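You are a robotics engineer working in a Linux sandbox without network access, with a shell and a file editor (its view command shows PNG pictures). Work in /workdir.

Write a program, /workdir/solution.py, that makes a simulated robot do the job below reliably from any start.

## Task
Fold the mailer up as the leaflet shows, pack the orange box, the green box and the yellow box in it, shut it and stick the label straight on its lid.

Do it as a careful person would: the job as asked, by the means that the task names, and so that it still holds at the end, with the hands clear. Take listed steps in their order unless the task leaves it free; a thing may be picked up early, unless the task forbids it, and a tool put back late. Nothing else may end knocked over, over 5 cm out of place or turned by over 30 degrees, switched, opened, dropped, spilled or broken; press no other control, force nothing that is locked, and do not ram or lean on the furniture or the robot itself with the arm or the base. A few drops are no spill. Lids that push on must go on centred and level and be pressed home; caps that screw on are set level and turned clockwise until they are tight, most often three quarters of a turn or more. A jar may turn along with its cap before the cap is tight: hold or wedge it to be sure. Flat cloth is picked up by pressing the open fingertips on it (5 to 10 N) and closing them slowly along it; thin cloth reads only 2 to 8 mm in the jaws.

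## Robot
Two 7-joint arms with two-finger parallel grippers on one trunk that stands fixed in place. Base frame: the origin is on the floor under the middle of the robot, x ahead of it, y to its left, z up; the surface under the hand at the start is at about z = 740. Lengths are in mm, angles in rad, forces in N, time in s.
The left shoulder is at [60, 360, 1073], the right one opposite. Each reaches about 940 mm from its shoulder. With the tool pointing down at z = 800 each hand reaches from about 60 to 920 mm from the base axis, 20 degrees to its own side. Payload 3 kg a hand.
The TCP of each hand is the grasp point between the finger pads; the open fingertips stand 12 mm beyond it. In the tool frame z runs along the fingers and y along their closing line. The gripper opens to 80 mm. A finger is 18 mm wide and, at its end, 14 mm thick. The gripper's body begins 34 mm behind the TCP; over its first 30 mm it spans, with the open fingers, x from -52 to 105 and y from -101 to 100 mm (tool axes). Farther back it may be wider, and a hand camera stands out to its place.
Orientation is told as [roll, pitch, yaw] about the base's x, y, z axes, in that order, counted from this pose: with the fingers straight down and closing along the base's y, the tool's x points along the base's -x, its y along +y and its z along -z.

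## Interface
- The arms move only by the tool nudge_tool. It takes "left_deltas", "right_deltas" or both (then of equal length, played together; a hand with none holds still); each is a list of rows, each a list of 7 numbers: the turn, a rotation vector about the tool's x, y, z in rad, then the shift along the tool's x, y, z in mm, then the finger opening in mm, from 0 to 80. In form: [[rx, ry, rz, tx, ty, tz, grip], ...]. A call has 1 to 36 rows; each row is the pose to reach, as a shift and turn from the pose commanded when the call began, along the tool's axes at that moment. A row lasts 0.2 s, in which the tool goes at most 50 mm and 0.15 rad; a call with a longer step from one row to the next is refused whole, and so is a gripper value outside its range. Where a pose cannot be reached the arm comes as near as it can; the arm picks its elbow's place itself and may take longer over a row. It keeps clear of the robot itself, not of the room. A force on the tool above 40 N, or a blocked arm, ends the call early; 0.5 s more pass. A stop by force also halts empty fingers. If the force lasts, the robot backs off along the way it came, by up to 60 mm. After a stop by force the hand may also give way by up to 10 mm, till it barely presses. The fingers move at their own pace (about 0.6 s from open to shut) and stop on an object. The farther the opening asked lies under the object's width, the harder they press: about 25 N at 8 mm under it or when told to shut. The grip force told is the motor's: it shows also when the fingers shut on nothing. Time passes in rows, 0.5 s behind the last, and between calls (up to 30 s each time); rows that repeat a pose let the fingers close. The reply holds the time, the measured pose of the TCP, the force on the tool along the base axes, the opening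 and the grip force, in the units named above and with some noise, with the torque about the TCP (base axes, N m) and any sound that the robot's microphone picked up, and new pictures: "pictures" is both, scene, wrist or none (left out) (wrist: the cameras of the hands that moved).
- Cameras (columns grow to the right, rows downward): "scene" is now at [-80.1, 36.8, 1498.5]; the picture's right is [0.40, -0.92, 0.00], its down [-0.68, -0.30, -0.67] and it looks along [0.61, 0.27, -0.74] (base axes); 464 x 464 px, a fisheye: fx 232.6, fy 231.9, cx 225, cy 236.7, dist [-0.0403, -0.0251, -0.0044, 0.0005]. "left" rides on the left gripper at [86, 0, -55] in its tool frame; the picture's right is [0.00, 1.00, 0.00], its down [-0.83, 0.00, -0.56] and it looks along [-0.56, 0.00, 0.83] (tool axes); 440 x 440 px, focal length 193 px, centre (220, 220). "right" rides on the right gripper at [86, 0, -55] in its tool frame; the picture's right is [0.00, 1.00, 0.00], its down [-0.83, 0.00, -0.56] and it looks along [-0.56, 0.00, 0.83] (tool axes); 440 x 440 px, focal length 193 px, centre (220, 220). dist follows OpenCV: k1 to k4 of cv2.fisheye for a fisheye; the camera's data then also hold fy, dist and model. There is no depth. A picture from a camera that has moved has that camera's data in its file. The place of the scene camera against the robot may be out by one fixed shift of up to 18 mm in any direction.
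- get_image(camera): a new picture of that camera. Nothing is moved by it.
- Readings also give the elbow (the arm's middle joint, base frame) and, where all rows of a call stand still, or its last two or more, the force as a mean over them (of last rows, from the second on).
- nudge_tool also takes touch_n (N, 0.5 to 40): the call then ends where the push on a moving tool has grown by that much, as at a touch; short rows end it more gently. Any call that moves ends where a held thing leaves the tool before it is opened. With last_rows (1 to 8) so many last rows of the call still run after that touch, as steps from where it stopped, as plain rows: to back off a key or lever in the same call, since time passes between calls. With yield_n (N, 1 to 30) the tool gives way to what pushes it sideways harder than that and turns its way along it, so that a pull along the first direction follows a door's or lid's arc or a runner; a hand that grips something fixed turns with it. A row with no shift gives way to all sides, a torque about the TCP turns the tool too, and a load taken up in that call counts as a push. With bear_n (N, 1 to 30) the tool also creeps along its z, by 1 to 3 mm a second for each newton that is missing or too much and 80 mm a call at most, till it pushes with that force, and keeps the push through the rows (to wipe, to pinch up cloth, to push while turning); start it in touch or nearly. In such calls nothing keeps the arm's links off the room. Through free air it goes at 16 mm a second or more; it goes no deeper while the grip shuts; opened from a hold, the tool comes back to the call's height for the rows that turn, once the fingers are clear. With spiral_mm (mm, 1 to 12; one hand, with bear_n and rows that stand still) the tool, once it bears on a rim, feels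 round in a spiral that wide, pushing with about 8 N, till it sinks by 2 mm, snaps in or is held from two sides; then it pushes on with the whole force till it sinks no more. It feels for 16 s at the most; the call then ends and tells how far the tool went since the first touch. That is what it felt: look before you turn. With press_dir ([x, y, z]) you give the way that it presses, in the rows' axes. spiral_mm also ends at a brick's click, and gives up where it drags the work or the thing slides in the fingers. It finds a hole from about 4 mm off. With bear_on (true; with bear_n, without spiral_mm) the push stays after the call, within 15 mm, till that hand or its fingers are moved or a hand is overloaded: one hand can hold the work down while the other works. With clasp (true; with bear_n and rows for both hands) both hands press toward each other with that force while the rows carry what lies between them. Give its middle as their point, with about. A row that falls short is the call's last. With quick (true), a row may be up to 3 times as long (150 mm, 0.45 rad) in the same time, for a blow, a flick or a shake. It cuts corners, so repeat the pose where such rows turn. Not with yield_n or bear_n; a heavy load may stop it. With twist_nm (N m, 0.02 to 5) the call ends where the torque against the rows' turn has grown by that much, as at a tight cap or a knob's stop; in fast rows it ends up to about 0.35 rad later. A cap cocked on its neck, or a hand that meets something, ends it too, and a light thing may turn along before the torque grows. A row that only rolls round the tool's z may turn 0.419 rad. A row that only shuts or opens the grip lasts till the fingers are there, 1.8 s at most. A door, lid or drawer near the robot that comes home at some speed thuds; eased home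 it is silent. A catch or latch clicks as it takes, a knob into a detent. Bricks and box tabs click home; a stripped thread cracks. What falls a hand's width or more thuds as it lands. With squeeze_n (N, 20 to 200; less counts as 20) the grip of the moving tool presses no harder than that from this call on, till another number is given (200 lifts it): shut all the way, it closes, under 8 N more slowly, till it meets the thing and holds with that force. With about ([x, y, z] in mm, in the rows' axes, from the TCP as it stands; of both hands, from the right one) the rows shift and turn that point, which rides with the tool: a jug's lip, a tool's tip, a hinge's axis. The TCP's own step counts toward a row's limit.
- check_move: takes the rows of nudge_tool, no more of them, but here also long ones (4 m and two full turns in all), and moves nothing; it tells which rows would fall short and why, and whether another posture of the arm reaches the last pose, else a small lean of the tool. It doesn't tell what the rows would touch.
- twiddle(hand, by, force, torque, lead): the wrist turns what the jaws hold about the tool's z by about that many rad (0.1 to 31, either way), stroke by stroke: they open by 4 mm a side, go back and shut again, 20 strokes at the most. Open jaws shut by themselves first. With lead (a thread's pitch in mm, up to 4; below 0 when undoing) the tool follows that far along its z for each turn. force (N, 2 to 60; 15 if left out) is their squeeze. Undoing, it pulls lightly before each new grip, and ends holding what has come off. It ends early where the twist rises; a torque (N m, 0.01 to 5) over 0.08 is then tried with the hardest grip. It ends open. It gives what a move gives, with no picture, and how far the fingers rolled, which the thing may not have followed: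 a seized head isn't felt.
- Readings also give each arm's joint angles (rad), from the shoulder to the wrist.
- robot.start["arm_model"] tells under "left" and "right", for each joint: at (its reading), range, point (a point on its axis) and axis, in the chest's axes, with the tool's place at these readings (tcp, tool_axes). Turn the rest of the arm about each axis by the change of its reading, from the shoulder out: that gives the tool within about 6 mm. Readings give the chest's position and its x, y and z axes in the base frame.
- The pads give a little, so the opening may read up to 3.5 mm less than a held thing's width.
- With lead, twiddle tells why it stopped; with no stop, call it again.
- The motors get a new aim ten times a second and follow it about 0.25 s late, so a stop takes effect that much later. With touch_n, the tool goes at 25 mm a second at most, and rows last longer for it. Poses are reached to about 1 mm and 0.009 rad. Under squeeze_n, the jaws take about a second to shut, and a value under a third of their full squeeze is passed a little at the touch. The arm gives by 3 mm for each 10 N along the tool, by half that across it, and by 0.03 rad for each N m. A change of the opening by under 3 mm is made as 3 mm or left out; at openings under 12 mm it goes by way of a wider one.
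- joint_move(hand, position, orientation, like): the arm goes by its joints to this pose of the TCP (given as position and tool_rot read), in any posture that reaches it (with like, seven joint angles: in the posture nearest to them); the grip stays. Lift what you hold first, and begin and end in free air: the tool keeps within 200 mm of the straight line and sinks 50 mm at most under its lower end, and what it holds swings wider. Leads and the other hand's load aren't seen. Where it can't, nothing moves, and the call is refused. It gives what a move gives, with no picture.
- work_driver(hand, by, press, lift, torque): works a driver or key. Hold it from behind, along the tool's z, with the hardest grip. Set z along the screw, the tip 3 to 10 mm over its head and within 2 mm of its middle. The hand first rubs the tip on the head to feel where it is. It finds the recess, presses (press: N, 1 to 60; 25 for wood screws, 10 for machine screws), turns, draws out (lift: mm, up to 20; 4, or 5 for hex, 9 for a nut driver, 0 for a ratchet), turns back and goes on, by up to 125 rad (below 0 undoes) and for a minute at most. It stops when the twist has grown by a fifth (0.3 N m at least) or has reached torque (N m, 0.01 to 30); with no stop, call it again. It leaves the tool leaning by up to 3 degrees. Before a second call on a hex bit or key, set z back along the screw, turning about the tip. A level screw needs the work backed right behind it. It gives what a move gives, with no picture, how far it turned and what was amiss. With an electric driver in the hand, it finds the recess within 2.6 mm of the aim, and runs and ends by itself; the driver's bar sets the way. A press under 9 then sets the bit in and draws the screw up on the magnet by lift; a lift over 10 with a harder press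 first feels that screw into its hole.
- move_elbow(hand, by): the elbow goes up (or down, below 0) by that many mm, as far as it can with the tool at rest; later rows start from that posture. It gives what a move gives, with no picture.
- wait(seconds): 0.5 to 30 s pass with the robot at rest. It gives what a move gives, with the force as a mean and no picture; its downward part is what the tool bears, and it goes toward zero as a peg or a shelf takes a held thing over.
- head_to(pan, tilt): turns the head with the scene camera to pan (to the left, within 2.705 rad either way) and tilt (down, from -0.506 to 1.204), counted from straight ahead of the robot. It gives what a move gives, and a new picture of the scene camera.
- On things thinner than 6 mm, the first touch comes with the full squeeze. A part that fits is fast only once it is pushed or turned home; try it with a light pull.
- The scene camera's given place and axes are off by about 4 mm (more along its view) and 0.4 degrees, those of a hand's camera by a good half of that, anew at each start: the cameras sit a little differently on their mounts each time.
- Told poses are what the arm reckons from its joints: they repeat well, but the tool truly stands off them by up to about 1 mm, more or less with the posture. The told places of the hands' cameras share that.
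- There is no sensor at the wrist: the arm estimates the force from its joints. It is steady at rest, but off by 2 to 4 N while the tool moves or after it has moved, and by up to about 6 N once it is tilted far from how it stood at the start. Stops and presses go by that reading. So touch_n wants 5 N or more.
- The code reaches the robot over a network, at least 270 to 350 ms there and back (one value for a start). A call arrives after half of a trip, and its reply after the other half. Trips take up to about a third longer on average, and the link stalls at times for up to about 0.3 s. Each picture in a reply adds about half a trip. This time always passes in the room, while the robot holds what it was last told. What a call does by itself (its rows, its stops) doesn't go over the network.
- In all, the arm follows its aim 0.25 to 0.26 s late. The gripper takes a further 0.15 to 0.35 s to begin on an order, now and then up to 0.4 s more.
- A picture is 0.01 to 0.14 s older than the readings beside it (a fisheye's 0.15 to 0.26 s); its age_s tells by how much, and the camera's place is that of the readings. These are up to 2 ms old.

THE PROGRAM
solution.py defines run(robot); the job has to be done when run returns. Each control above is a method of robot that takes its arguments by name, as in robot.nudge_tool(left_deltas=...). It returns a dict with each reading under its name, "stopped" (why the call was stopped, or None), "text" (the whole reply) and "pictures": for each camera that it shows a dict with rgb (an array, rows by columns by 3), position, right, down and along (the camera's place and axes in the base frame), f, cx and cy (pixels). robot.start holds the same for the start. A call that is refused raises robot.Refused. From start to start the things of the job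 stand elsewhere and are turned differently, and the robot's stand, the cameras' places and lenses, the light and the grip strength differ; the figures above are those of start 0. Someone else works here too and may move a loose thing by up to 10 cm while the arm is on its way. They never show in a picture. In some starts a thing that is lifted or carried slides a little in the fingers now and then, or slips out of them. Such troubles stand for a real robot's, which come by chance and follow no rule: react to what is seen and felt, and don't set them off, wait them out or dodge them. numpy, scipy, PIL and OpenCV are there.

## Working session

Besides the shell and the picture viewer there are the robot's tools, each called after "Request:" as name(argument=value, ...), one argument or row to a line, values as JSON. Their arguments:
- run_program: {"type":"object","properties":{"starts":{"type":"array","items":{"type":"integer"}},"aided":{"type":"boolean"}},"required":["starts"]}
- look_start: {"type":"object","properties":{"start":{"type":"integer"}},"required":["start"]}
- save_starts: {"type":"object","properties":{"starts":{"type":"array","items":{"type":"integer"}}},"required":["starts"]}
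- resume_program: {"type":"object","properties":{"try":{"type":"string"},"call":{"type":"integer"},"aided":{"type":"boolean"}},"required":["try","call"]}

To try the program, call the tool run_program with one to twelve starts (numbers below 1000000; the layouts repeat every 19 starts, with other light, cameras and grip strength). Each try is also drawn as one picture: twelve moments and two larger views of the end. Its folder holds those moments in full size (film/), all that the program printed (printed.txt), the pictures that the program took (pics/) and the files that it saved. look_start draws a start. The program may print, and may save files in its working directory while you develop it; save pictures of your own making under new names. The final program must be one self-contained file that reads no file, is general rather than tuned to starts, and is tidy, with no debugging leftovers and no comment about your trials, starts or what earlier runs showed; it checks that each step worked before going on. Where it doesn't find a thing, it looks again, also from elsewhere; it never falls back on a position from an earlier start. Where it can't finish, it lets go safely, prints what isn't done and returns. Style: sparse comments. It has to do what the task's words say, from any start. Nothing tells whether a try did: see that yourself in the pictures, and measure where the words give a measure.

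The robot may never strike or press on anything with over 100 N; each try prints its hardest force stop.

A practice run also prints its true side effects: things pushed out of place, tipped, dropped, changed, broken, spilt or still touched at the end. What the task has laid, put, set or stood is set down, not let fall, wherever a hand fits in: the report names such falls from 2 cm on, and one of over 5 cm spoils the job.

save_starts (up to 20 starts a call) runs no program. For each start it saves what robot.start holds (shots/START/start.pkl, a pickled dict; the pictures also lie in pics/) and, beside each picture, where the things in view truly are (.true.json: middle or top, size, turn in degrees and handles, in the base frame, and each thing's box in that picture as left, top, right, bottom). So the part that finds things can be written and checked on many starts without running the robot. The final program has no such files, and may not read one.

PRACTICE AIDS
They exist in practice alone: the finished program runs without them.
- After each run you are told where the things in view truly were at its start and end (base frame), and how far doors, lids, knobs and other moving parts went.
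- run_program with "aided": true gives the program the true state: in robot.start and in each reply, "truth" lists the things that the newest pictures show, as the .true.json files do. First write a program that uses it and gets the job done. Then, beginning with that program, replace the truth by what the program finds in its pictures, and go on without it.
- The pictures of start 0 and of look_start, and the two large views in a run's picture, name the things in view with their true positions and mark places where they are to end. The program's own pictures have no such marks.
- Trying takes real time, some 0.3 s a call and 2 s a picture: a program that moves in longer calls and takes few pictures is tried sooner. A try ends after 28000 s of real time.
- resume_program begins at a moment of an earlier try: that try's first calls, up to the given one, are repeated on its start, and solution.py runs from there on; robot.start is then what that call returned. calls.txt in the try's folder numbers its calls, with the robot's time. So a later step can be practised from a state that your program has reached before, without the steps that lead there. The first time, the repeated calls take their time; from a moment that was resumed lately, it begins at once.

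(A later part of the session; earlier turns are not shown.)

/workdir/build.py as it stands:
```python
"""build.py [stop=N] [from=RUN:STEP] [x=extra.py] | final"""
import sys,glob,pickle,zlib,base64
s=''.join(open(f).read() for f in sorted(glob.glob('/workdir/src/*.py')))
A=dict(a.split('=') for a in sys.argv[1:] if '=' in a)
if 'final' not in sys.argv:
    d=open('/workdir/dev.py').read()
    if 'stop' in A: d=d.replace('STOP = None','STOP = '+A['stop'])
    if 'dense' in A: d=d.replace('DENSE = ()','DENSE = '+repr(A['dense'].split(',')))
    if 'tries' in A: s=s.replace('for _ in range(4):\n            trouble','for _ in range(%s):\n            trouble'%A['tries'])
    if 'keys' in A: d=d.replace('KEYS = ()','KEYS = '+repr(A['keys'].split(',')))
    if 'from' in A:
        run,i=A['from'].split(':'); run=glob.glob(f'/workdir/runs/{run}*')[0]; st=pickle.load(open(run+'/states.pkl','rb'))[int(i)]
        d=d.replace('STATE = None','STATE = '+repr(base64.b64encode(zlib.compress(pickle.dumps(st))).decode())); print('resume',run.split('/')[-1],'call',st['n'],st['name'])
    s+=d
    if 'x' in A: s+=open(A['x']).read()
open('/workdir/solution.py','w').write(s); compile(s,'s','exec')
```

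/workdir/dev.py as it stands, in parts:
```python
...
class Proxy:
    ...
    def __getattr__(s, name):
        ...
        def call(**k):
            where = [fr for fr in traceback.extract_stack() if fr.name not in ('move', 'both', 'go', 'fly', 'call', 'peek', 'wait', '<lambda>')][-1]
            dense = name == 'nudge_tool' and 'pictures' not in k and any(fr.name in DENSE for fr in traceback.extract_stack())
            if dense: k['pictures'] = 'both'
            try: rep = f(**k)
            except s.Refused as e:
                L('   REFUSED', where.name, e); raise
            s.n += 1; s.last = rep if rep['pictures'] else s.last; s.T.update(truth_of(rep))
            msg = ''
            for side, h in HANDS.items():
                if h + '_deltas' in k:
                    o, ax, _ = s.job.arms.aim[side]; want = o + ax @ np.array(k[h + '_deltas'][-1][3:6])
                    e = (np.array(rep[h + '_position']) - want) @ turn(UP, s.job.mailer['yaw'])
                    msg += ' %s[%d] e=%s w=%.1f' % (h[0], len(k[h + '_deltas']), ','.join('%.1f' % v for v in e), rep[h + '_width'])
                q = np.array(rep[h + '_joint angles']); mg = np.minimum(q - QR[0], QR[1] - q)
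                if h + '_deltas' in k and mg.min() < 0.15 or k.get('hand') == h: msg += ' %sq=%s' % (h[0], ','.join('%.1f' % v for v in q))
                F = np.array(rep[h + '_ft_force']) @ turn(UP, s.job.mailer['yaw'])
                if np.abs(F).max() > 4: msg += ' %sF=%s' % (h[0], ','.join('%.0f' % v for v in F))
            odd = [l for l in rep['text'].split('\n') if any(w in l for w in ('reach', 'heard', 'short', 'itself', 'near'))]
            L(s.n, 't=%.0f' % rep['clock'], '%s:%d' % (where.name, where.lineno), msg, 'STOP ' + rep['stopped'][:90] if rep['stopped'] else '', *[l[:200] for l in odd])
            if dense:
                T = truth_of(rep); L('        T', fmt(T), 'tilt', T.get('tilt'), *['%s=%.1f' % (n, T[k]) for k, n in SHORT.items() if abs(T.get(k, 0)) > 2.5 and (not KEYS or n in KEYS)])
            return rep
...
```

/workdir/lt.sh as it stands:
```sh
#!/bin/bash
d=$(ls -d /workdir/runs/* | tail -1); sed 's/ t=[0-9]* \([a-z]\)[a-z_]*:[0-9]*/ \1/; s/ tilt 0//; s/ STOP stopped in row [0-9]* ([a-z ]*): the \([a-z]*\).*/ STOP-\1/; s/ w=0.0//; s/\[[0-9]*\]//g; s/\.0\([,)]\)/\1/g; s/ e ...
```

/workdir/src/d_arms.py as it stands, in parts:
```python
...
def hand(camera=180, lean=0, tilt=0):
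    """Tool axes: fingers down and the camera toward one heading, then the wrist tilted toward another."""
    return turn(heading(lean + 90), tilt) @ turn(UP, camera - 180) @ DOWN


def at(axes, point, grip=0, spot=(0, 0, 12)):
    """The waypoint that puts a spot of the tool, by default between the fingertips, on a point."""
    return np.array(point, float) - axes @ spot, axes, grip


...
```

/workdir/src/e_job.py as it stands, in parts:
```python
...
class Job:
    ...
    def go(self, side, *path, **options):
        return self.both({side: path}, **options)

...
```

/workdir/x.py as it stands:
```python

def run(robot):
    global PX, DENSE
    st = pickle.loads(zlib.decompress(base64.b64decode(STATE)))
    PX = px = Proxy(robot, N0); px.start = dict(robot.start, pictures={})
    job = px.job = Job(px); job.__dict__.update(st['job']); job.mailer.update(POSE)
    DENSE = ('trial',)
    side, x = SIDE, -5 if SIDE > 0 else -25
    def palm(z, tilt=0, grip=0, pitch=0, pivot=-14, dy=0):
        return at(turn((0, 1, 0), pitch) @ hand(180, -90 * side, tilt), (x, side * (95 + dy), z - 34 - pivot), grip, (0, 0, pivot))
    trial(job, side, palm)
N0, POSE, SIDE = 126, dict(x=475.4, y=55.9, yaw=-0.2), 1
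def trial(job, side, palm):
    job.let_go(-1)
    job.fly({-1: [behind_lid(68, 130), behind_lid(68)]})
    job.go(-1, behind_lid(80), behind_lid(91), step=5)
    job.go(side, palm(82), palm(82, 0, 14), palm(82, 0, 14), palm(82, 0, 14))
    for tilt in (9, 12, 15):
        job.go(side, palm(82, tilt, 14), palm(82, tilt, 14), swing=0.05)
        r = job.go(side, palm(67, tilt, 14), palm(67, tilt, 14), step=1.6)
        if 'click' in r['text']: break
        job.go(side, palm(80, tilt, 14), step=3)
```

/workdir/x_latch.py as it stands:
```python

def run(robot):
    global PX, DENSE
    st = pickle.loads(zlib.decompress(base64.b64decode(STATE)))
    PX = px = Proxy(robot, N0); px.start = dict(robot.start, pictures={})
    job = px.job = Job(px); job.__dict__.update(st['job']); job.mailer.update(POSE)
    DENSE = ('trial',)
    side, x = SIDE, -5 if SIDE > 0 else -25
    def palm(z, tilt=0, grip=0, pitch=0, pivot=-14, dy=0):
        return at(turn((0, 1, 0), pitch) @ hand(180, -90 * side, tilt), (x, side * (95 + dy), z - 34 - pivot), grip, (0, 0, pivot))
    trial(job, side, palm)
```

```bash
cd /workdir && ls runs | tail -12; cat runs/077_start1/log.txt | cut -c1-220 | sed -n 1,140p
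```

```text
069_start1
070_start1
071_start1
072_start1
072_start2
072_start3
072_start6
073_start3
074_start3
075_start3
076_start1
077_start1
== 8 fold and lock the left wall call 108
   ROOM left wall now 16 best (475.6,55.0,0.0) 23
109 t=397 press:716  r[7] e=0.3,-0.6,-0.6 w=79.9 
110 t=399 press:717  r[7] e=1.1,-0.6,5.9 w=79.7 rF=-3,0,17 
111 t=401 press:719  r[2] e=1.1,-0.6,8.7 w=79.7 rF=-4,-0,25 
112 t=402 lift_flap:1053  l[4] e=-1.0,-0.3,-0.1 w=0.0 rF=-4,0,24 
113 t=404 skim:741  l[4] e=-1.5,-0.7,0.4 w=0.0 rF=-5,-1,27 
114 t=406 skim:742  l[5] e=-0.1,0.5,-0.2 w=0.0 rF=-4,-0,26 
115 t=409 lift_flap:1055  l[13] e=0.2,4.9,-0.3 w=0.0 lF=-2,15,2 rF=-4,-4,25 
116 t=414 lift_flap:1056  l[18] e=0.8,2.9,1.4 w=0.0 lF=-0,7,4 rF=-3,-5,25 
117 t=418 lift_flap:1057  l[18] e=-0.1,1.1,-0.4 w=0.0 rF=-3,-4,26 
118 t=423 lift_flap:1058  l[20] e=-0.2,0.6,-0.1 w=0.0 rF=-3,-5,25 
119 t=426 lift_flap:1059  l[9] e=-0.3,0.3,-0.4 w=0.0 rF=-3,-5,26 
120 t=430 crease_wall:1068  l[15] e=0.1,0.0,0.7 w=76.5 rF=-3,-5,25 
        T (450.0,27.0,-1.0) tilt 0 lI=21.7
121 t=436 crease_wall:1069  l[23] e=-0.1,-0.7,-0.4 w=2.5 rF=-3,-5,25 
        T (450.0,26.0,-1.0) tilt 0 lO=8.8 lT=11.2 lI=53.1
122 t=444 crease_wall:1073  l[36] e=-0.1,0.2,-0.1 w=2.5 rF=-2,-3,24 
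        T (450.0,27.0,-1.0) tilt 0 lO=19.2 lT=5.8 lI=53.9
123 t=446 crease_wall:1073  l[2] e=0.0,-0.4,-0.6 w=2.5 rF=-2,-4,24 
        T (450.0,27.0,-1.0) tilt 0 lO=16.9 lT=4.7 lI=50.7
124 t=449 crease_wall:1074  l[10] e=0.0,-0.2,-1.0 w=13.7 rF=-3,-4,25 
        T (450.0,27.0,-1.0) tilt 0 lO=13.1 lI=36.7
125 t=451 roll_wall:1088  l[4] e=0.6,-0.3,0.4 w=0.0 rF=-3,-4,24 
        T (450.0,27.0,-1.0) tilt 0 lO=13.1 lI=36.7
126 t=455 roll_wall:1089  l[13] e=-0.2,0.2,0.6 w=0.0 rF=-3,-4,25 
        T (450.0,27.0,-1.0) tilt 0 lO=24.4 lT=10.4 lI=77.0
127 t=459 roll_wall:1090  l[12] e=-0.5,-0.1,-0.4 w=70.4 rF=-2,-3,24 
        T (450.0,27.0,-1.0) tilt 0 lO=52.2 lT=10.3 lI=83.6
128 t=462 roll_wall:1091  l[12] e=0.1,0.5,-0.5 w=42.7 rF=-2,-2,24 
        T (450.0,27.0,-1.0) tilt 0 lO=81.4 lT=8.8 lI=95.4
129 t=465 roll_wall:1093  l[10] e=0.7,0.7,0.2 w=42.5 rF=-2,-3,24 
        T (450.0,27.0,-1.0) tilt 0 lO=89.6 lT=9.2 lI=135.0
130 t=468 roll_wall:1094  l[3] e=-0.0,-2.5,-0.1 w=25.0 STOP stopped in row 3 (left hand): the held thing left the tool; the commanded pose is now the 
        T (450.0,28.0,-1.0) tilt 0 lO=90.1 lT=27.9 lI=130.8
131 t=470 roll_wall:1094  r[5] e=2.3,-1.6,8.9 w=79.9 rF=-2,-3,25 
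        T (450.0,28.0,-1.0) tilt 0 B=84.4 lO=90.3 lT=25.9 lI=132.1
132 t=472 roll_wall:1094  l[2] e=0.0,-1.3,0.2 w=24.5 lF=-1,-4,0 rF=-1,-2,25 
        T (450.0,28.0,-1.0) tilt 1 B=84.5 lO=90.3 lT=26.9 lI=132.6 rO=-2.9
133 t=474 latch_wall:1101  l[7] e=-0.2,-0.6,-0.6 w=8.6 rF=-1,-2,25 
        T (450.0,28.0,-1.0) tilt 0 B=84.6 lO=90.4 lT=57.2 lI=122.3 rO=-2.6
134 t=477 let_go:737  r[5] e=-0.3,-0.3,-0.5 w=79.9 
        T (451.0,30.0,-1.0) tilt 0 B=84.6 lO=90.4 lT=57.9 lI=121.7
135 t=483 latch_wall:1110  r[26] e=0.2,1.0,-1.1 w=0.0 
        T (451.0,30.0,-1.0) tilt 0 B=84.6 lO=90.4 lT=58.4 lI=121.2
136 t=486 latch_wall:1111  l[4] e=0.1,0.1,0.0 w=14.0 
        T (451.0,32.0,-1.0) tilt 0 B=84.4 lO=90.3 lT=49.7 lI=122.5
137 t=489 latch_wall:1114  r[9] e=0.3,-0.3,0.1 w=0.0 
        T (444.0,32.0,-4.0) tilt 0 B=84.4 lO=90.3 lT=50.2 lI=123.0
138 t=491 latch_wall:1116  l[6] e=-0.0,-0.1,-0.6 w=14.8 
        T (444.0,34.0,-5.0) tilt 0 B=84.5 lO=90.4 lT=55.7 lI=121.6
139 t=494 latch_wall:1117  l[11] e=1.8,-0.1,10.0 w=15.1 lF=-7,4,27 
        T (444.0,34.0,-4.0) tilt 0 B=85.0 lO=90.3 lT=68.7 lI=109.5
140 t=497 latch_wall:1118  l[5] e=0.1,0.3,-1.0 w=13.9 STOP stopped in row 5 (left hand): the held thing left the tool; the commanded pose is now the 
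        T (444.0,34.0,-3.0) tilt 1 B=86.3 lO=90.3 lT=60.6 lI=118.2
141 t=499 latch_wall:1118  r[1] e=0.4,0.5,-0.6 w=0.0 
        T (445.0,34.0,-3.0) tilt 1 B=86.7 lO=90.3 lT=59.6 lI=119.0
142 t=500 latch_wall:1118  l[1] e=-0.0,0.4,-0.3 w=13.9 
        T (444.0,35.0,-3.0) tilt 1 B=86.7 lO=90.3 lT=59.3 lI=119.1
143 t=502 latch_wall:1116  l[2] e=-0.1,0.1,0.4 w=14.0 
        T (444.0,35.0,-3.0) tilt 1 B=86.7 lO=90.3 lT=59.5 lI=119.5
144 t=505 latch_wall:1117  l[11] e=0.6,-0.5,8.7 w=15.1 lF=-7,6,23  heard: click, click
        T (446.0,34.0,-3.0) tilt 0 B=87.2 lO=90.0 lT=80.3 lI=99.1
145 t=507 latch_wall:1118  l[5] e=-0.3,0.5,-0.0 w=13.9 STOP stopped in row 5 (left hand): the held thing left the tool; the commanded pose is now the 
        T (446.0,35.0,-2.0) tilt 2 B=88.8 lO=89.7 lT=80.9 lI=99.3
146 t=509 latch_wall:1118  r[1] e=-0.3,-0.0,-0.6 w=0.0 
        T (446.0,35.0,-2.0) tilt 2 B=88.8 lO=89.7 lT=80.9 lI=99.3
147 t=510 latch_wall:1118  l[1] e=-0.4,0.5,-0.1 w=13.9 
        T (446.0,35.0,-2.0) tilt 2 B=88.8 lO=89.7 lT=80.9 lI=99.3
148 t=514 latch_wall:1123  l[11] e=-0.4,0.2,0.1 w=35.6 
        T (446.0,33.0,-1.0) tilt 0 B=89.1 lO=89.7 lT=79.8 lI=99.6
149 t=516 latch_wall:1125  r[3] e=-0.7,-0.3,-0.2 w=0.0 
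        T (446.0,33.0,-1.0) tilt 0 B=89.1 lO=89.7 lT=79.8 lI=99.6
150 t=518 let_go:737  r[5] e=0.7,-0.1,0.8 w=0.0 
151 t=524 overview:772  l[28] e=-1.2,0.3,0.1 w=79.9 r[28] e=-1.1,1.0,-0.2 w=79.7 
   SEEN (445.6,31.8,-1.0) true (446.0,33.0,-1.0) tilt 0 ov=0.96 F=91/? B=90/? lFE=84/? lBE=80/? lO=89/90 lT=69/80 lI=103/100 rFE=90/91 rBE=92/88 rW=34/36 cpu 0.8
== 9 flatten the right wing call 151
   ROOM right wall now 15 best (505.6,75.0,0.0) 30
152 t=530 press:716  l[17] e=0.6,-0.6,-0.1 w=0.0 
        T (446.0,33.0,-1.0) tilt 0 B=89.1 lO=89.7 lT=79.8 lI=99.6
153 t=533 press:717  l[7] e=1.0,0.6,5.8 w=0.0 lF=-2,1,16 
        T (446.0,33.0,-1.0) tilt 0 B=89.1 lO=90.0 lT=79.7 lI=99.7
154 t=535 press:719  l[2] e=1.4,2.1,7.0 w=0.0 lF=-3,4,19 
        T (446.0,33.0,-1.0) tilt 0 B=89.1 lO=90.3 lT=79.6 lI=99.7
155 t=542 flatten_wing:1027  lF=-3,3,18 r[31] e=-0.5,-0.9,-0.2 w=55.8 
        T (446.0,33.0,-1.0) tilt 0 B=89.1 lO=90.3 lT=79.6 lI=99.7
156 t=546 flatten_wing:1028  lF=-2,2,16 r[7] e=0.7,1.1,-0.1 w=2.5 
        T (447.0,32.0,0.0) tilt 0 B=89.0 lO=90.3 lT=79.5 lI=99.8
157 t=553 flatten_wing:1029  lF=-0,1,13 r[26] e=1.4,0.4,0.1 w=2.5 
        T (449.0,30.0,0.0) tilt 0 B=89.4 lO=90.3 lT=79.5 lI=99.9
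158 t=556 flatten_wing:1030  lF=0,1,12 r[8] e=0.5,0.5,-0.1 w=29.5 
        T (449.0,30.0,0.0) tilt 0 B=89.5 lO=90.2 lT=79.4 lI=99.9
159 t=559 let_go:737  l[5] e=0.9,0.7,-0.1 w=0.0 
        T (448.0,30.0,1.0) tilt 0 lO=89.7 lT=79.3 lI=100.0
160 t=566 overview:772  l[29] e=0.1,-0.2,-0.6 w=79.7 r[29] e=0.8,-0.7,-0.3 w=79.9 
   SEEN (448.1,28.6,0.5) true (448.0,30.0,1.0) tilt 0 ov=0.96 F=91/? B=90/? lFE=83/? lBE=80/? lO=89/90 lT=69/79 lI=103/100 rFE=90/91 rBE=92/88 rW=-3/-2 cpu 0.4
== 10 fold and lock the right wall call 160
   ROOM right wall now 7 best (505.6,75.0,0.0) 30
161 t=570 drag:872  l[9] e=-0.6,-0.6,0.7 w=36.2 r[9] e=-0.8,0.1,0.9 w=79.9 
162 t=574 drag:873  l[10] e=0.8,1.5,-1.0 w=2.5 
163 t=578 drag:874  l[11] e=0.4,1.3,-1.3 w=2.5 
164 t=580 drag:877  l[3] e=-0.7,1.5,-1.1 w=13.7 
165 t=583 drag:878  l[10] e=-0.6,1.9,-1.6 w=29.5 
166 t=586 drag:879  l[8] e=-0.8,2.0,-0.4 w=29.5 
167 t=588 overview:772  l[7] e=0.2,0.8,-0.7 w=79.6 r[7] e=-0.5,1.0,0.2 w=79.9 
   SEEN (504.7,75.2,0.2) true (505.0,76.0,0.0) tilt 0 ov=0.95 F=92/? B=90/? lFE=83/? lBE=81/? lO=89/90 lT=68/79 lI=103/100 rFE=90/91 rBE=92/88 cpu 0.3
   ROOM right wall now 30 best (505.6,75.0,0.0) 30
168 t=594 press:716  l[17] e=-0.2,-0.5,0.2 w=0.0 
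169 t=596 press:717  l[8] e=0.6,0.9,4.9 w=0.0 lF=-2,1,13 
170 t=598 press:719  l[2] e=1.0,1.6,6.9 w=0.0 lF=-2,3,18 
171 t=599 lift_flap:1053  lF=-3,3,20 r[4] e=0.3,-1.4,0.6 w=0.0 
172 t=601 skim:741  lF=-2,3,18 r[4] e=0.1,-1.1,-0.1 w=0.0 
173 t=603 skim:742  lF=-1,3,17 r[5] e=-0.4,0.9,0.4 w=0.0 
174 t=606 lift_flap:1055  lF=-1,6,17 r[13] e=-0.1,-5.4,-0.8 w=0.0 rF=0,-14,0 
175 t=610 lift_flap:1056  lF=-2,6,17 r[18] e=-0.2,-1.2,0.4 w=0.0 
176 t=615 lift_flap:1057  lF=-1,5,17 r[18] e=0.2,-1.7,0.5 w=0.0 rF=1,-5,1 
177 t=620 lift_flap:1058  lF=-0,4,17 r[20] e=-0.6,-0.3,0.3 w=0.0 
178 t=623 lift_flap:1059  lF=1,2,14 r[9] e=-1.0,-0.6,-0.3 w=0.0 
179 t=626 crease_wall:1068  lF=1,1,12 r[15] e=0.8,-0.2,0.7 w=75.6 
        T (505.0,74.0,0.0) tilt 0 lO=90.3 lT=79.1 lI=100.2 rO=3.8 rT=9.6 rI=19.1
180 t=632 crease_wall:1069  lF=1,1,12 r[23] e=-0.6,1.1,-0.8 w=2.5 rF=0,4,0 
        T (505.0,74.0,0.0) tilt 0 lO=90.3 lT=79.1 lI=100.2 rO=15.5 rT=20.7 rI=37.0
181 t=641 crease_wall:1073  lF=1,1,12 r[36] e=-0.0,0.2,-0.2 w=2.5 
        T (505.0,73.0,0.0) tilt 0 lO=90.3 lT=79.1 lI=100.3 rO=26.2 rT=17.5 rI=34.6
182 t=642 crease_wall:1073  lF=0,1,12 r[2] e=-0.1,1.0,-0.4 w=2.5 
        T (505.0,73.0,0.0) tilt 0 lO=90.3 lT=79.1 lI=100.3 rO=24.0 rT=15.4 rI=32.1
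183 t=646 crease_wall:1074  lF=1,-0,12 r[10] e=-0.5,0.7,-0.7 w=13.7 
        T (505.0,73.0,0.0) tilt 0 B=89.5 lO=90.3 lT=79.1 lI=100.3 rT=10.7 rI=22.7
184 t=648 roll_wall:1088  lF=2,-1,10 r[4] e=-0.2,-1.3,0.3 w=0.0 
        T (505.0,72.0,1.0) tilt 0 B=89.5 lO=90.2 lT=79.0 lI=100.4 rO=16.7 rT=10.9 rI=23.1
185 t=651 roll_wall:1089  lF=1,-0,10 r[13] e=0.5,-0.1,0.9 w=0.0 
        T (505.0,72.0,1.0) tilt 0 lO=90.3 lT=79.0 lI=100.4 rO=34.3 rT=26.4 rI=54.2
186 t=655 roll_wall:1090  lF=1,-0,10 r[12] e=0.4,0.8,0.8 w=69.7 
        T (505.0,72.0,0.0) tilt 0 lO=90.3 lT=79.0 lI=100.4 rO=63.9 rT=26.4 rI=57.1
187 t=659 roll_wall:1091  lF=2,-0,10 r[12] e=0.9,0.3,0.5 w=41.8 
        T (505.0,72.0,0.0) tilt 0 lO=90.3 lT=79.0 lI=100.4 rO=90.3 rT=29.0 rI=64.6
188 t=662 roll_wall:1093  lF=2,0,10 r[10] e=1.3,-1.5,0.9 w=42.5 rF=-1,-5,7 
        T (505.0,72.0,0.0) tilt 0 lO=90.3 lT=79.0 lI=100.4 rO=90.3 rT=27.6 rI=113.1
189 t=664 roll_wall:1094  r[3] e=0.5,-1.3,0.0 w=23.6 STOP stopped in row 3 (right hand): the held thing left the tool; the commanded pose is now the
        T (505.0,73.0,0.0) tilt 0 lO=90.3 lT=78.8 lI=100.6 rO=90.1 rT=27.0 rI=131.7
```

```bash
cd /workdir && cat runs/077_start1/log.txt | cut -c1-170 | sed -n 141,200p | sed 's/lO=[0-9.]* lT=[0-9.]* lI=[0-9.]*//; s/STOP stopped in row.*/STOP/'; ls start0/pics; ls runs/077_start1 runs/077_start1/film
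```

```text
190 t=666 roll_wall:1094  l[3] e=0.7,1.2,3.9 w=0.0 lF=-3,1,13 
        T (505.0,73.0,0.0) tilt 0 B=89.5  rO=90.2 rT=26.8 rI=131.8
191 t=668 roll_wall:1094  lF=-3,2,13 r[1] e=0.5,-1.0,0.0 w=23.8 
        T (505.0,73.0,0.0) tilt 0 B=89.5  rO=90.3 rT=26.6 rI=131.8
192 t=670 latch_wall:1101  lF=-1,3,12 r[7] e=0.3,-1.4,-0.7 w=8.8 
        T (505.0,74.0,0.0) tilt 0  rO=90.5 rT=54.3 rI=124.5
193 t=673 latch_wall:1111  lF=-1,2,13 r[4] e=0.0,0.6,0.9 w=14.2 
        T (505.0,73.0,0.0) tilt 0  rO=90.3 rT=45.7 rI=125.3
194 t=675 latch_wall:1116  lF=0,-0,13 r[6] e=0.8,1.2,0.4 w=14.8 rF=-1,5,0 
        T (505.0,72.0,0.0) tilt 0  rO=90.4 rT=52.1 rI=123.8
195 t=678 latch_wall:1117  lF=1,-0,12 r[11] e=1.1,1.0,9.5 w=15.1 rF=-6,-4,26 
        T (505.0,72.0,0.0) tilt 0 B=89.6  rO=90.3 rT=63.7 rI=113.5
196 t=681 latch_wall:1118  r[5] e=0.5,-0.1,-0.9 w=13.9 STOP
        T (505.0,71.0,0.0) tilt 0  rO=90.3 rT=58.7 rI=119.5
197 t=683 latch_wall:1118  l[3] e=1.6,0.3,3.9 w=0.0 lF=1,-1,14 
        T (505.0,71.0,0.0) tilt 0  rO=90.3 rT=58.3 rI=119.6
198 t=684 latch_wall:1118  lF=1,-1,14 r[1] e=-0.1,0.3,0.5 w=13.9 
        T (505.0,71.0,0.0) tilt 0  rO=90.3 rT=58.2 rI=119.7
199 t=686 latch_wall:1116  lF=1,-1,13 r[2] e=-0.5,0.4,0.3 w=14.0 
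        T (505.0,71.0,0.0) tilt 0  rO=90.3 rT=58.4 rI=120.1
200 t=689 latch_wall:1117  lF=2,-2,13 r[11] e=0.1,0.6,9.1 w=15.1 rF=-6,-5,23 
        T (505.0,71.0,0.0) tilt 0 B=89.6  rO=90.3 rT=68.7 rI=109.5
201 t=692 latch_wall:1118  r[5] e=-0.6,0.3,-0.3 w=13.9 STOP
        T (505.0,71.0,0.0) tilt 1  rO=90.3 rT=60.6 rI=118.3
202 t=693 latch_wall:1118  l[3] e=1.4,0.0,3.7 w=0.0 lF=1,0,13 
        T (505.0,70.0,0.0) tilt 1  rO=90.3 rT=60.4 rI=118.4
203 t=695 latch_wall:1118  lF=1,0,13 r[1] e=-0.3,0.3,-0.2 w=13.9 
        T (505.0,71.0,0.0) tilt 1  rO=90.3 rT=60.4 rI=118.4
204 t=696 latch_wall:1116  lF=1,0,13 r[3] e=0.1,-0.4,0.6 w=14.0 
        T (505.0,71.0,0.0) tilt 1 B=89.6  rO=90.3 rT=57.4 rI=119.4
205 t=700 latch_wall:1117  lF=2,0,12 r[11] e=0.5,-0.1,9.4 w=15.7 rF=-6,-6,24 
        T (505.0,71.0,0.0) tilt 0 B=89.6  rO=90.3 rT=67.8 rI=108.1
206 t=703 latch_wall:1118  r[5] e=0.0,-0.0,-0.2 w=13.9 STOP
        T (505.0,71.0,0.0) tilt 1  rO=90.2 rT=59.7 rI=117.3
207 t=704 latch_wall:1118  l[3] e=1.3,0.5,3.4 w=0.0 lF=1,1,13 
        T (505.0,71.0,0.0) tilt 1  rO=90.2 rT=59.6 rI=117.4
208 t=706 latch_wall:1118  lF=1,1,14 r[1] e=-0.1,-0.1,-0.1 w=13.9 
        T (505.0,71.0,0.0) tilt 1  rO=90.2 rT=59.6 rI=117.4
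209 t=707 latch_wall:1116  lF=0,0,14 r[2] e=-0.4,-0.0,-0.4 w=13.9 
        T (505.0,70.0,0.0) tilt 1  rO=90.3 rT=59.5 rI=118.4
210 t=711 latch_wall:1117  lF=2,-1,13 r[11] e=-0.1,-0.0,9.2 w=15.5 rF=-7,-7,24 
        T (505.0,70.0,0.0) tilt 0 B=89.6  rO=90.3 rT=68.6 rI=108.4
211 t=714 latch_wall:1118  r[5] e=-0.1,0.2,-0.5 w=13.9 STOP
        T (505.0,70.0,0.0) tilt 1  rO=90.2 rT=61.2 rI=116.7
212 t=716 latch_wall:1118  l[3] e=1.2,0.7,3.0 w=0.0 lF=1,1,11 
        T (505.0,70.0,0.0) tilt 1  rO=90.2 rT=60.9 rI=117.0
213 t=717 latch_wall:1118  lF=1,2,11 r[1] e=-0.4,0.2,0.3 w=13.9 
        T (505.0,70.0,0.0) tilt 1  rO=90.2 rT=60.7 rI=117.2
214 t=719 latch_wall:1116  lF=1,0,11 r[3] e=0.3,0.0,-0.1 w=14.2 
        T (505.0,70.0,0.0) tilt 1  rO=90.3 rT=60.2 rI=119.2
215 t=722 latch_wall:1117  lF=2,0,10 r[11] e=0.5,-0.1,8.6 w=15.5 rF=-4,-6,24 
        T (505.0,70.0,0.0) tilt 0 B=89.6  rO=90.3 rT=68.6 rI=110.3
216 t=725 latch_wall:1118  r[5] e=-0.3,0.2,-0.0 w=13.9 STOP
        T (505.0,70.0,0.0) tilt 2  rO=90.3 rT=62.5 rI=117.3
217 t=726 latch_wall:1118  l[2] e=1.2,1.0,2.9 w=0.0 lF=0,1,11 
        T (504.0,70.0,0.0) tilt 2  rO=90.3 rT=62.3 rI=117.4
218 t=728 latch_wall:1118  lF=1,1,11 r[1] e=-0.5,0.1,-0.0 w=13.9 
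        T (504.0,70.0,0.0) tilt 2  rO=90.3 rT=62.2 rI=117.4
219 t=730 latch_wall:1116  lF=0,1,11 r[4] e=0.0,-0.9,0.5 w=14.2 
        T (505.0,70.0,0.0) tilt 1  rO=90.3 rT=57.0 rI=118.5
000_left.json
000_left.png
000_right.json
000_right.png
000_scene.json
000_scene.png
runs/077_start1:
calls.txt
film
film.png
log.txt
looks.pkl
pics
printed.txt
solution.py
states.pkl

runs/077_start1/film:
00_387s.png
01_474s.png
02_516s.png
03_655s.png
04_675s.png
05_693s.png
06_706s.png
07_715s.png
08_725s.png
09_737s.png
10_747s.png
11_762s.png
```

```bash
cd /workdir && cat > x1.py <<'EOF'
N0, POSE, SIDE = 192, dict(x=504.7, y=73.5, yaw=0.2), -1
def trial(job, side, palm):
    job.go(side, *[palm(82, 0, 14)] * 4)
    for grip, tilt in ((10, 0), (10, 3), (9.3, 0), (11, 5)):
        job.go(side, *[palm(82, tilt, grip)] * 4, swing=0.05)
        r = job.go(side, palm(74, tilt, grip), step=1.6)
        r = job.go(side, palm(67, tilt, grip), palm(67, tilt, grip), step=1.6)
        if 'click' in r['text']: break
        job.go(side, palm(78, tilt, grip), step=3)
        job.go(side, *[palm(82, 0, 14)] * 4)
EOF
cat x_latch.py x1.py > x.py; python3 build.py from=077_start1:10 x=x.py keys=rO,rT,rI,B
```

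```text
resume 077_start1 call 160 fold and lock the right wall
```

Request:
resume_program(
  try="077_start1",
  call=192,
  aided=true,
)

```text
start 1: the program ran to its end; ended at 735 s after 31 calls; force stops 0; side effects: sk box right side is still touched; sk box right inner is still touched; sk box left side is still touched; sk box left roll is still touched; picture: runs/078_start1/film.png
truly, at the start (base frame, mm): mailer middle [483.0, 99.0, 741.0], turned -61.0 degrees; orange box middle [537.0, -299.0, 756.0], turned -84.0 degrees; mailer inside top [486.0, 101.0, 743.0], turned -61.0 degrees; green box middle [621.0, -295.0, 756.0], turned -91.0 degrees; yellow box middle [705.0, -290.0, 756.0], turned -85.0 degrees; label middle [591.0, 443.0, 815.0], turned -96.0 degrees; mailer back wall middle [568.0, 147.0, 741.0], turned to -0.0 degrees (shut 90.0, open 0.0); mailer left back ear middle [507.0, 254.0, 741.0], turned to 0.0 degrees (shut 90.0, open 0.0); mailer lid middle [652.0, 195.0, 741.0], turned to -0.0 degrees (shut 90.0, open 0.0); mailer left lid wing middle [597.0, 294.0, 741.0], turned to 0.0 degrees (shut 90.0, open 0.0); service kit board middle [622.0, -295.0, 744.0], turned -87.0 degrees; mailer left outer wall middle [417.0, 217.0, 741.0], turned to 0.0 degrees (shut 90.0, open 0.0); mailer right back ear middle [627.0, 40.0, 741.0], turned to 0.0 degrees (shut 90.0, open 0.0); mailer right lid wing middle [708.0, 95.0, 741.0], turned to 0.0 degrees (shut 90.0, open 0.0); mailer left wall top middle [397.0, 252.0, 741.0], turned to 0.0 degrees (shut 90.0, open 0.0); mailer tuck flap middle [733.0, 240.0, 741.0], turned to -0.0 degrees (shut 90.0, open 0.0)
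truly, at the end (base frame, mm): mailer middle [505.0, 72.0, 742.0], turned -90.0 degrees; orange box middle [537.0, -299.0, 756.0], turned -84.0 degrees; green box middle [621.0, -295.0, 756.0], turned -91.0 degrees; yellow box middle [705.0, -290.0, 756.0], turned -85.0 degrees; label middle [591.0, 443.0, 815.0], turned -96.0 degrees; mailer right front ear middle [472.0, -23.0, 777.0], turned to 89.6 degrees (shut 90.0, open 0.0); mailer left wall top middle [505.0, 167.0, 815.0], turned to 77.0 degrees (shut 90.0, open 0.0); mailer right inner wall middle [505.0, -16.0, 783.0], turned to 116.5 degrees (shut 90.0, open 0.0); mailer right outer wall middle [505.0, -27.0, 779.0], turned to 90.0 degrees (shut 90.0, open 0.0); mailer right wall top middle [505.0, -23.0, 817.0], turned to 55.9 degrees (shut 90.0, open 0.0); mailer left outer wall middle [505.0, 170.0, 778.0], turned to 89.8 degrees (shut 90.0, open 0.0); mailer left inner wall middle [505.0, 163.0, 780.0], turned to 102.3 degrees (shut 90.0, open 0.0); mailer left front ear middle [472.0, 167.0, 777.0], turned to 89.6 degrees (shut 90.0, open 0.0); mailer left lid wing middle [567.0, 187.0, 874.0], turned to 0.9 degrees (shut 90.0, open 0.0); mailer front wall middle [444.0, 72.0, 778.0], turned to 90.1 degrees (shut 90.0, open 0.0); mailer right lid wing middle [568.0, -42.0, 875.0], turned to -2.2 degrees (shut 90.0, open 0.0)
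truly, parts that move: mailer back wall turns from 90 (shut) to 0 (open) degrees: -0 at the start, -0 to 89.5 on the way, 89.5 at the end; mailer left back ear turns from 90 (shut) to 0 (open) degrees: 0 at the start, 0 to 90 on the way, 89.7 at the end; mailer lid turns from 90 (shut) to 0 (open) degrees: -0 at the start, -0 to 1.4 on the way, 0.6 at the end; mailer left lid wing turns from 90 (shut) to 0 (open) degrees: 0 at the start, 0 to 1.3 on the way, 0.9 at the end; mailer left outer wall turns from 90 (shut) to 0 (open) degrees: 0 at the start, 0 to 90.4 on the way, 89.8 at the end; mailer right back ear turns from 90 (shut) to 0 (open) degrees: 0 at the start, 0 to 90 on the way, 89.9 at the end; mailer right lid wing turns from 90 (shut) to 0 (open) degrees: 0 at the start, -2.5 to 39.3 on the way, -2.2 at the end; mailer left wall top turns from 90 (shut) to 0 (open) degrees: 0 at the start, -0.6 to 80.9 on the way, 77 at the end
```

```bash
cd /workdir && ./lt.sh 200
```

```text
193 t lF=-1,2,12 r e=0.1,2.1,1.0 w=14.2 | T (505,73,0) rO=90.3 rT=45.7 rI=125.2
194 t r w=10.6 STOP-held | T (505,73,0) rO=90.4 rT=54.9 rI=121.8
195 t l lF=1,-0,4 | T (505,73,0) rO=90.4 rT=54.9 rI=121.8
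196 t lF=1,-0,4 r w=10.4 | T (505,73,0) rO=90.4 rT=55.0 rI=121.8
197 t r e=0.3,-0.4,4.5 w=10.6 rF=-2,-2,11 | T (505,73,0) rO=90.3 rT=56.0 rI=121.2
198 t r e=0.7,-0,10.1 w=11.5 rF=-7,-6,28 | T (505,73,0) rO=90.0 rT=69.2 rI=108.0
199 t lF=1,0,4 r w=10.3 | T (505,73,0) rO=90.1 rT=65.4 rI=113.1
200 t lF=1,-1,5 r w=14.2 | T (505,72,0) rO=90.0 rT=56.7 rI=116.7
201 t lF=1,-0,5 r w=10.8 | T (505,73,0) rO=90.4 rT=56.9 rI=120.9
202 t r e=0.7,-0.3,4.1 w=9.9 rF=-1,-2,11 | T (505,72,0) rO=90.3 rT=59.6 rI=119.6
203 t r e=1,-0.1,9.9 w=10.8 rF=-5,-7,26 | T (505,72,0) rO=90.3 rT=68.6 rI=110.4
204 t r w=12.4 STOP-held | T (505,73,0) rO=90.3 rT=67.2 rI=110.8
205 t l | T (505,72,0) rO=90.3 rT=61.4 rI=118.3
206 t r w=8.6 | T (505,72,0) rO=90.3 rT=61.1 rI=118.6
207 t r w=14.0 | T (505,71,0) tilt 1 rO=90.0 rT=55.0 rI=117.9
208 t r w=9.4 STOP-held | T (505,72,0) tilt 1 rO=90.4 rT=58.4 rI=120.4
209 t l | T (505,72,0) tilt 1 rO=90.3 rT=59.2 rI=120.0
210 t r w=9.4 | T (505,72,0) tilt 1 rO=90.3 rT=59.4 rI=119.7
211 t r e=0.6,-0.5,3.9 w=9.2 rF=-2,-4,10 | T (505,73,0) rO=90.3 rT=60.4 rI=119.1
212 t r e=0.5,-0,9.9 w=9.7 rF=-4,-6,24 | T (505,73,0) rO=90.3 rT=68.9 rI=110.4
213 t r w=9.4 STOP-held | T (504,73,0) rO=90.1 rT=68.2 rI=111.7
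214 t l | T (505,73,0) rO=90.1 rT=67.9 rI=112.0
215 t r w=9.4 | T (505,73,0) rO=90.1 rT=67.6 rI=112.4
216 t r w=11.9 | T (505,71,0) tilt 1 rO=90.1 rT=58.9 rI=116.8
217 t r w=10.4 | T (505,72,0) rO=90.4 rT=59.0 rI=120.2
218 t r e=0.5,-0.7,3.8 w=10.8 rF=-2,-1,11 | T (505,72,0) rO=90.3 rT=61.4 rI=118.0
219 t r e=0.5,0.3,10.1 w=12.1 rF=-6,-5,25 | T (506,72,0) rO=90.3 rT=69.0 rI=109.3
220 t r w=11.2 STOP-held | T (505,72,0) rO=90.3 rT=63.7 rI=115.4
221 t l | T (505,72,0) rO=90.3 rT=63.2 rI=115.9
222 t r w=11.2 | T (505,72,0) rO=90.3 rT=63.2 rI=115.9
223 t r w=14.2 | T (505,72,0) rO=90.0 rT=55.9 rI=116.4
```

```bash
cd /workdir && cat > x1.py <<'EOF'
N0, POSE, SIDE = 192, dict(x=504.7, y=73.5, yaw=0.2), -1
def trial(job, side, palm):
    job.go(side, *[palm(82, 0, 14)] * 4)
    job.go(side, *[palm(82, 0, 9.3)] * 4)
    job.go(side, palm(74, 0, 9.3), step=1.6)
    job.go(side, palm(68, 0, 9.3), palm(68, 0, 9.3), step=1.6)
    r = job.go(side, palm(64.5, 0, 9.3), palm(64.5, 0, 9.3), step=1.2)
    for i in range(4):
        if 'click' in r['text']: break
        r = job.go(side, *[palm(64.5, 4, 9.3)] * 3, swing=0.045)
        if 'click' in r['text']: break
        r = job.go(side, *[palm(64.5, -2, 9.3)] * 3, swing=0.045)
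EOF
cat x_latch.py x1.py > x.py; python3 build.py from=077_start1:10 x=x.py keys=rO,rT,rI,B
```

```text
resume 077_start1 call 160 fold and lock the right wall
```

Request:
resume_program(
  try="077_start1",
  call=192,
  aided=true,
)

```text
start 1: the program ran to its end; ended at 705 s after 17 calls; force stops 0; side effects: sk box right side is still touched; sk box right inner is still touched; sk box left side is still touched; sk box left roll is still touched; sk box right roll is still touched; picture: runs/079_start1/film.png
truly, at the start (base frame, mm): mailer middle [483.0, 99.0, 741.0], turned -61.0 degrees; orange box middle [537.0, -299.0, 756.0], turned -84.0 degrees; mailer inside top [486.0, 101.0, 743.0], turned -61.0 degrees; green box middle [621.0, -295.0, 756.0], turned -91.0 degrees; yellow box middle [705.0, -290.0, 756.0], turned -85.0 degrees; label middle [591.0, 443.0, 815.0], turned -96.0 degrees; mailer back wall middle [568.0, 147.0, 741.0], turned to -0.0 degrees (shut 90.0, open 0.0); mailer left back ear middle [507.0, 254.0, 741.0], turned to 0.0 degrees (shut 90.0, open 0.0); mailer lid middle [652.0, 195.0, 741.0], turned to -0.0 degrees (shut 90.0, open 0.0); mailer left lid wing middle [597.0, 294.0, 741.0], turned to 0.0 degrees (shut 90.0, open 0.0); service kit board middle [622.0, -295.0, 744.0], turned -87.0 degrees; mailer left outer wall middle [417.0, 217.0, 741.0], turned to 0.0 degrees (shut 90.0, open 0.0); mailer right back ear middle [627.0, 40.0, 741.0], turned to 0.0 degrees (shut 90.0, open 0.0); mailer right lid wing middle [708.0, 95.0, 741.0], turned to 0.0 degrees (shut 90.0, open 0.0); mailer left wall top middle [397.0, 252.0, 741.0], turned to 0.0 degrees (shut 90.0, open 0.0); mailer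 tuck flap middle [733.0, 240.0, 741.0], turned to -0.0 degrees (shut 90.0, open 0.0)
truly, at the end (base frame, mm): mailer middle [506.0, 74.0, 741.0], turned -90.0 degrees; orange box middle [537.0, -299.0, 756.0], turned -84.0 degrees; mailer inside top [510.0, 74.0, 743.0], turned -90.0 degrees; green box middle [621.0, -295.0, 756.0], turned -91.0 degrees; yellow box middle [705.0, -290.0, 756.0], turned -85.0 degrees; label middle [591.0, 443.0, 815.0], turned -96.0 degrees; mailer right front ear middle [473.0, -21.0, 777.0], turned to 89.9 degrees (shut 90.0, open 0.0); mailer left wall top middle [505.0, 169.0, 815.0], turned to 78.5 degrees (shut 90.0, open 0.0); mailer right inner wall middle [506.0, -18.0, 782.0], turned to 118.3 degrees (shut 90.0, open 0.0); mailer right outer wall middle [506.0, -24.0, 778.0], turned to 90.3 degrees (shut 90.0, open 0.0); mailer right wall top middle [506.0, -20.0, 816.0], turned to 61.4 degrees (shut 90.0, open 0.0); mailer left outer wall middle [505.0, 172.0, 778.0], turned to 90.3 degrees (shut 90.0, open 0.0); mailer left inner wall middle [505.0, 165.0, 780.0], turned to 100.8 degrees (shut 90.0, open 0.0); mailer left front ear middle [472.0, 169.0, 777.0], turned to 90.6 degrees (shut 90.0, open 0.0); mailer right back ear middle [540.0, -20.0, 777.0], turned to 89.9 degrees (shut 90.0, open 0.0); mailer left lid wing middle [566.0, 189.0, 875.0], turned to 1.0 degrees (shut 90.0, open 0.0)
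truly, parts that move: mailer back wall turns from 90 (shut) to 0 (open) degrees: -0 at the start, -0 to -0 on the way, -0 at the end; mailer left back ear turns from 90 (shut) to 0 (open) degrees: 0 at the start, 0 to 0 on the way, 0 at the end; mailer lid turns from 90 (shut) to 0 (open) degrees: -0 at the start, -0 to -0 on the way, -0 at the end; mailer left lid wing turns from 90 (shut) to 0 (open) degrees: 0 at the start, 0 to 1 on the way, 1 at the end; mailer left outer wall turns from 90 (shut) to 0 (open) degrees: 0 at the start, 0 to 90.3 on the way, 90.3 at the end; mailer right back ear turns from 90 (shut) to 0 (open) degrees: 0 at the start, 0 to 90 on the way, 89.9 at the end; mailer right lid wing turns from 90 (shut) to 0 (open) degrees: 0 at the start, -2.3 to 0 on the way, -2.3 at the end; mailer left wall top turns from 90 (shut) to 0 (open) degrees: 0 at the start, 0 to 78.7 on the way, 78.5 at the end
```

```bash
cd /workdir && ./lt.sh 200
```

```text
193 t lF=-1,2,13 r e=-0.1,2.2,0.9 w=14.2 | T (505,73,0) rO=90.3 rT=45.5 rI=125.3
194 t lF=-1,2,13 r w=9.9 | T (505,73,0) rO=90.4 rT=53.5 rI=123.7
195 t r e=-0.3,0.9,6.2 w=10.6 STOP-held | T (505,74,0) rO=90.4 rT=51.9 rI=124.3
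196 t l lF=-0,1,6 | T (505,74,0) rO=90.4 rT=55.4 rI=122.1
197 t lF=0,1,6 r e=1,0.6,4.3 w=9.7 rF=-1,-1,10 | T (505,74,0) rO=90.4 rT=57.6 rI=120.8
198 t r e=0.9,0.1,10.2 w=8.6 STOP-held | T (505,74,0) rO=90.4 rT=58.6 rI=121.0
199 t l | T (505,74,0) rO=90.4 rT=58.7 rI=120.9
200 t r e=1.1,-0.1,10.0 w=8.6 rF=-6,-4,24 | T (505,74,0) rO=90.4 rT=58.9 rI=120.7
201 t r e=1.1,-0,13.4 w=8.6 rF=-9,-7,33 | T (505,74,0) rO=90.4 rT=59.2 rI=120.4
202 t r e=1.3,1,13.2 w=9.0 rF=-7,-6,29 | T (505,74,0) rO=90.3 rT=62.0 rI=117.7
203 t r e=1.4,-0.3,13.2 w=8.6 rF=-8,-8,31 | T (505,74,0) rO=90.3 rT=59.8 rI=119.8
204 t r e=1.6,1.3,12.9 w=9.0 rF=-8,-8,31 | T (505,74,0) rO=90.3 rT=65.1 rI=114.8
205 t r e=1.7,-0,13.1 w=8.6 rF=-8,-8,33 | T (505,74,0) rO=90.3 rT=60.4 rI=119.2
206 t r e=1.8,1.5,12.8 w=9.0 rF=-8,-7,28 | T (506,74,0) rO=90.3 rT=65.5 rI=114.4
207 t r e=1.9,0.1,13.0 w=8.6 rF=-7,-6,31 | T (506,74,0) rO=90.3 rT=60.9 rI=118.7
208 t r e=2.1,1.6,12.8 w=8.8 rF=-5,-6,31 | T (506,74,0) rO=90.3 rT=65.4 rI=114.4
209 t r e=2.1,0.2,13.0 w=8.6 rF=-5,-8,34 | T (506,74,0) rO=90.3 rT=61.5 rI=118.2
```

```bash
cd /workdir && cat > x1.py <<'EOF'
N0, POSE, SIDE = 192, dict(x=504.7, y=73.5, yaw=0.2), -1
def trial(job, side, palm):
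    x = -5 if side > 0 else -25
    def inside(z, y, tilt=4, grip=24):
        return at(hand(180, -90 * side, tilt), (x, side * y, z - 46), grip, (0, -side * grip / 2, 12))
    job.go(side, *[palm(82, 0, 24)] * 4)
    job.go(side, inside(82, 90), step=2)
    job.go(side, inside(82, 92.5), step=2)
    job.go(side, inside(76, 93.5), step=1.6)
    for z, y, tilt in ((71, 95, 5), (67, 96.5, 6), (64.5, 98, 7), (64.5, 101, 9)):
        r = job.go(side, *[inside(z, y, tilt)] * 2, step=1.6)
        if 'click' in r['text']: break
EOF
cat x_latch.py x1.py > x.py; python3 build.py from=077_start1:10 x=x.py keys=rO,rT,rI,B
```

```text
resume 077_start1 call 160 fold and lock the right wall
```

Request:
resume_program(
  try="077_start1",
  call=192,
  aided=true,
)

```text
start 1: the program ran to its end; ended at 686 s after 8 calls; force stops 0; side effects: sk box right inner is still touched; sk box left side is still touched; sk box left roll is still touched; sk box right roll is still touched; picture: runs/080_start1/film.png
truly, at the start (base frame, mm): mailer middle [483.0, 99.0, 741.0], turned -61.0 degrees; orange box middle [537.0, -299.0, 756.0], turned -84.0 degrees; mailer inside top [486.0, 101.0, 743.0], turned -61.0 degrees; green box middle [621.0, -295.0, 756.0], turned -91.0 degrees; yellow box middle [705.0, -290.0, 756.0], turned -85.0 degrees; label middle [591.0, 443.0, 815.0], turned -96.0 degrees; mailer back wall middle [568.0, 147.0, 741.0], turned to -0.0 degrees (shut 90.0, open 0.0); mailer left back ear middle [507.0, 254.0, 741.0], turned to 0.0 degrees (shut 90.0, open 0.0); mailer lid middle [652.0, 195.0, 741.0], turned to -0.0 degrees (shut 90.0, open 0.0); mailer left lid wing middle [597.0, 294.0, 741.0], turned to 0.0 degrees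 (shut 90.0, open 0.0); service kit board middle [622.0, -295.0, 744.0], turned -87.0 degrees; mailer left outer wall middle [417.0, 217.0, 741.0], turned to 0.0 degrees (shut 90.0, open 0.0); mailer right back ear middle [627.0, 40.0, 741.0], turned to 0.0 degrees (shut 90.0, open 0.0); mailer right lid wing middle [708.0, 95.0, 741.0], turned to 0.0 degrees (shut 90.0, open 0.0); mailer left wall top middle [397.0, 252.0, 741.0], turned to 0.0 degrees (shut 90.0, open 0.0); mailer tuck flap middle [733.0, 240.0, 741.0], turned to -0.0 degrees (shut 90.0, open 0.0)
truly, at the end (base frame, mm): mailer middle [505.0, 70.0, 741.0], turned -90.0 degrees; orange box middle [537.0, -299.0, 756.0], turned -84.0 degrees; mailer inside top [509.0, 70.0, 743.0], turned -90.0 degrees; green box middle [621.0, -295.0, 756.0], turned -91.0 degrees; yellow box middle [705.0, -290.0, 756.0], turned -85.0 degrees; label middle [591.0, 443.0, 815.0], turned -96.0 degrees; mailer right front ear middle [471.0, -25.0, 777.0], turned to 89.7 degrees (shut 90.0, open 0.0); mailer left wall top middle [505.0, 165.0, 815.0], turned to 78.5 degrees (shut 90.0, open 0.0); mailer right outer wall middle [505.0, -28.0, 778.0], turned to 89.9 degrees (shut 90.0, open 0.0); mailer right inner wall middle [505.0, -20.0, 781.0], turned to 107.2 degrees (shut 90.0, open 0.0); mailer right wall top middle [505.0, -25.0, 816.0], turned to 69.4 degrees (shut 90.0, open 0.0); mailer left outer wall middle [505.0, 169.0, 778.0], turned to 89.7 degrees (shut 90.0, open 0.0); mailer left inner wall middle [505.0, 162.0, 780.0], turned to 100.8 degrees (shut 90.0, open 0.0); mailer left front ear middle [471.0, 165.0, 777.0], turned to 89.6 degrees (shut 90.0, open 0.0); mailer left lid wing middle [566.0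, 185.0, 875.0], turned to 1.0 degrees (shut 90.0, open 0.0); mailer front wall middle [443.0, 70.0, 778.0], turned to 90.1 degrees (shut 90.0, open 0.0)
truly, parts that move: mailer back wall turns from 90 (shut) to 0 (open) degrees: -0 at the start, -0 to -0 on the way, -0 at the end; mailer left back ear turns from 90 (shut) to 0 (open) degrees: 0 at the start, 0 to 0 on the way, 0 at the end; mailer lid turns from 90 (shut) to 0 (open) degrees: -0 at the start, -0 to -0 on the way, -0 at the end; mailer left lid wing turns from 90 (shut) to 0 (open) degrees: 0 at the start, 0 to 1 on the way, 1 at the end; mailer left outer wall turns from 90 (shut) to 0 (open) degrees: 0 at the start, 0 to 90.3 on the way, 89.7 at the end; mailer right back ear turns from 90 (shut) to 0 (open) degrees: 0 at the start, 0 to 0 on the way, 0 at the end; mailer right lid wing turns from 90 (shut) to 0 (open) degrees: 0 at the start, 0 to 0 on the way, 0 at the end; mailer left wall top turns from 90 (shut) to 0 (open) degrees: 0 at the start, 0 to 78.7 on the way, 78.5 at the end
```

```bash
cd /workdir && ./lt.sh 200
```

```text
193 t lF=-1,2,13 r e=-0.1,2.6,0.8 w=23.8 | T (505,74,0) rO=89.8 rT=42.8 rI=121.4
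194 t lF=0,-0,13 r e=-0.3,2.7,0.5 w=24.1 rF=-1,6,-1 | T (505,71,0) rO=90.4 rT=43.3 rI=126.8
195 t lF=0,-1,13 r e=-0.7,3.4,0.6 w=24.1 rF=-1,6,-1 | T (505,70,0) rO=90.4 rT=44.9 rI=126.5
196 t lF=0,-1,13 r e=-0.3,3.3,2.6 w=23.9 | T (505,70,0) rO=90.4 rT=49.4 rI=124.5
197 t lF=1,-1,13 r e=-0.1,4.2,6.4 w=23.8 rF=-4,3,13 | T (505,70,0) rO=90.2 rT=55.9 rI=119.3
198 t lF=1,-1,12 r e=-0.1,5.2,8.9 w=23.8 rF=-7,3,19 | T (505,70,0) rO=89.8 rT=69.7 rI=106.6
199 t lF=1,-1,12 r e=0.1,6.1,11.3 w=24.1 rF=-8,5,25 | T (505,70,0) rO=89.8 rT=69.8 rI=106.5
200 t lF=1,-1,12 r e=0.3,8.4,11.3 w=24.8 rF=-8,8,24 | T (505,70,0) rO=90.0 rT=69.3 rI=107.2
```

```bash
cd /workdir && python3 - <<'EOF'
s=open('dev.py').read()
s=s.replace("""rep[h + '_width'])
""","""rep[h + '_width']) + (' g=%.0f' % rep[h + '_grip_force'] if rep[h + '_grip_force'] > 2 and rep[h + '_width'] > 1 else '')
""",1)
open('dev.py','w').write(s)
EOF
cat > x1.py <<'EOF'
N0, POSE, SIDE = 192, dict(x=504.7, y=73.5, yaw=0.2), -1
def trial(job, side, palm):
    job.go(side, *[palm(82, 0, 14)] * 4)
    job.go(side, *[palm(82, 12, 14)] * 2, swing=0.05)
    job.go(side, *[palm(66, 12, 14)] * 2, step=1.6)
    for p in (palm(66, 12, 0), palm(66, 6, 0), palm(66, 0, 0), palm(66, 8, 0), palm(66, -3, 0), palm(66, 8, 0)):
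        r = job.go(side, *[p] * 3, swing=0.045)
        if 'click' in r['text']: break
EOF
cat x_latch.py x1.py > x.py; python3 build.py from=077_start1:10 x=x.py keys=rO,rT,rI,B
```

```text
resume 077_start1 call 160 fold and lock the right wall
```

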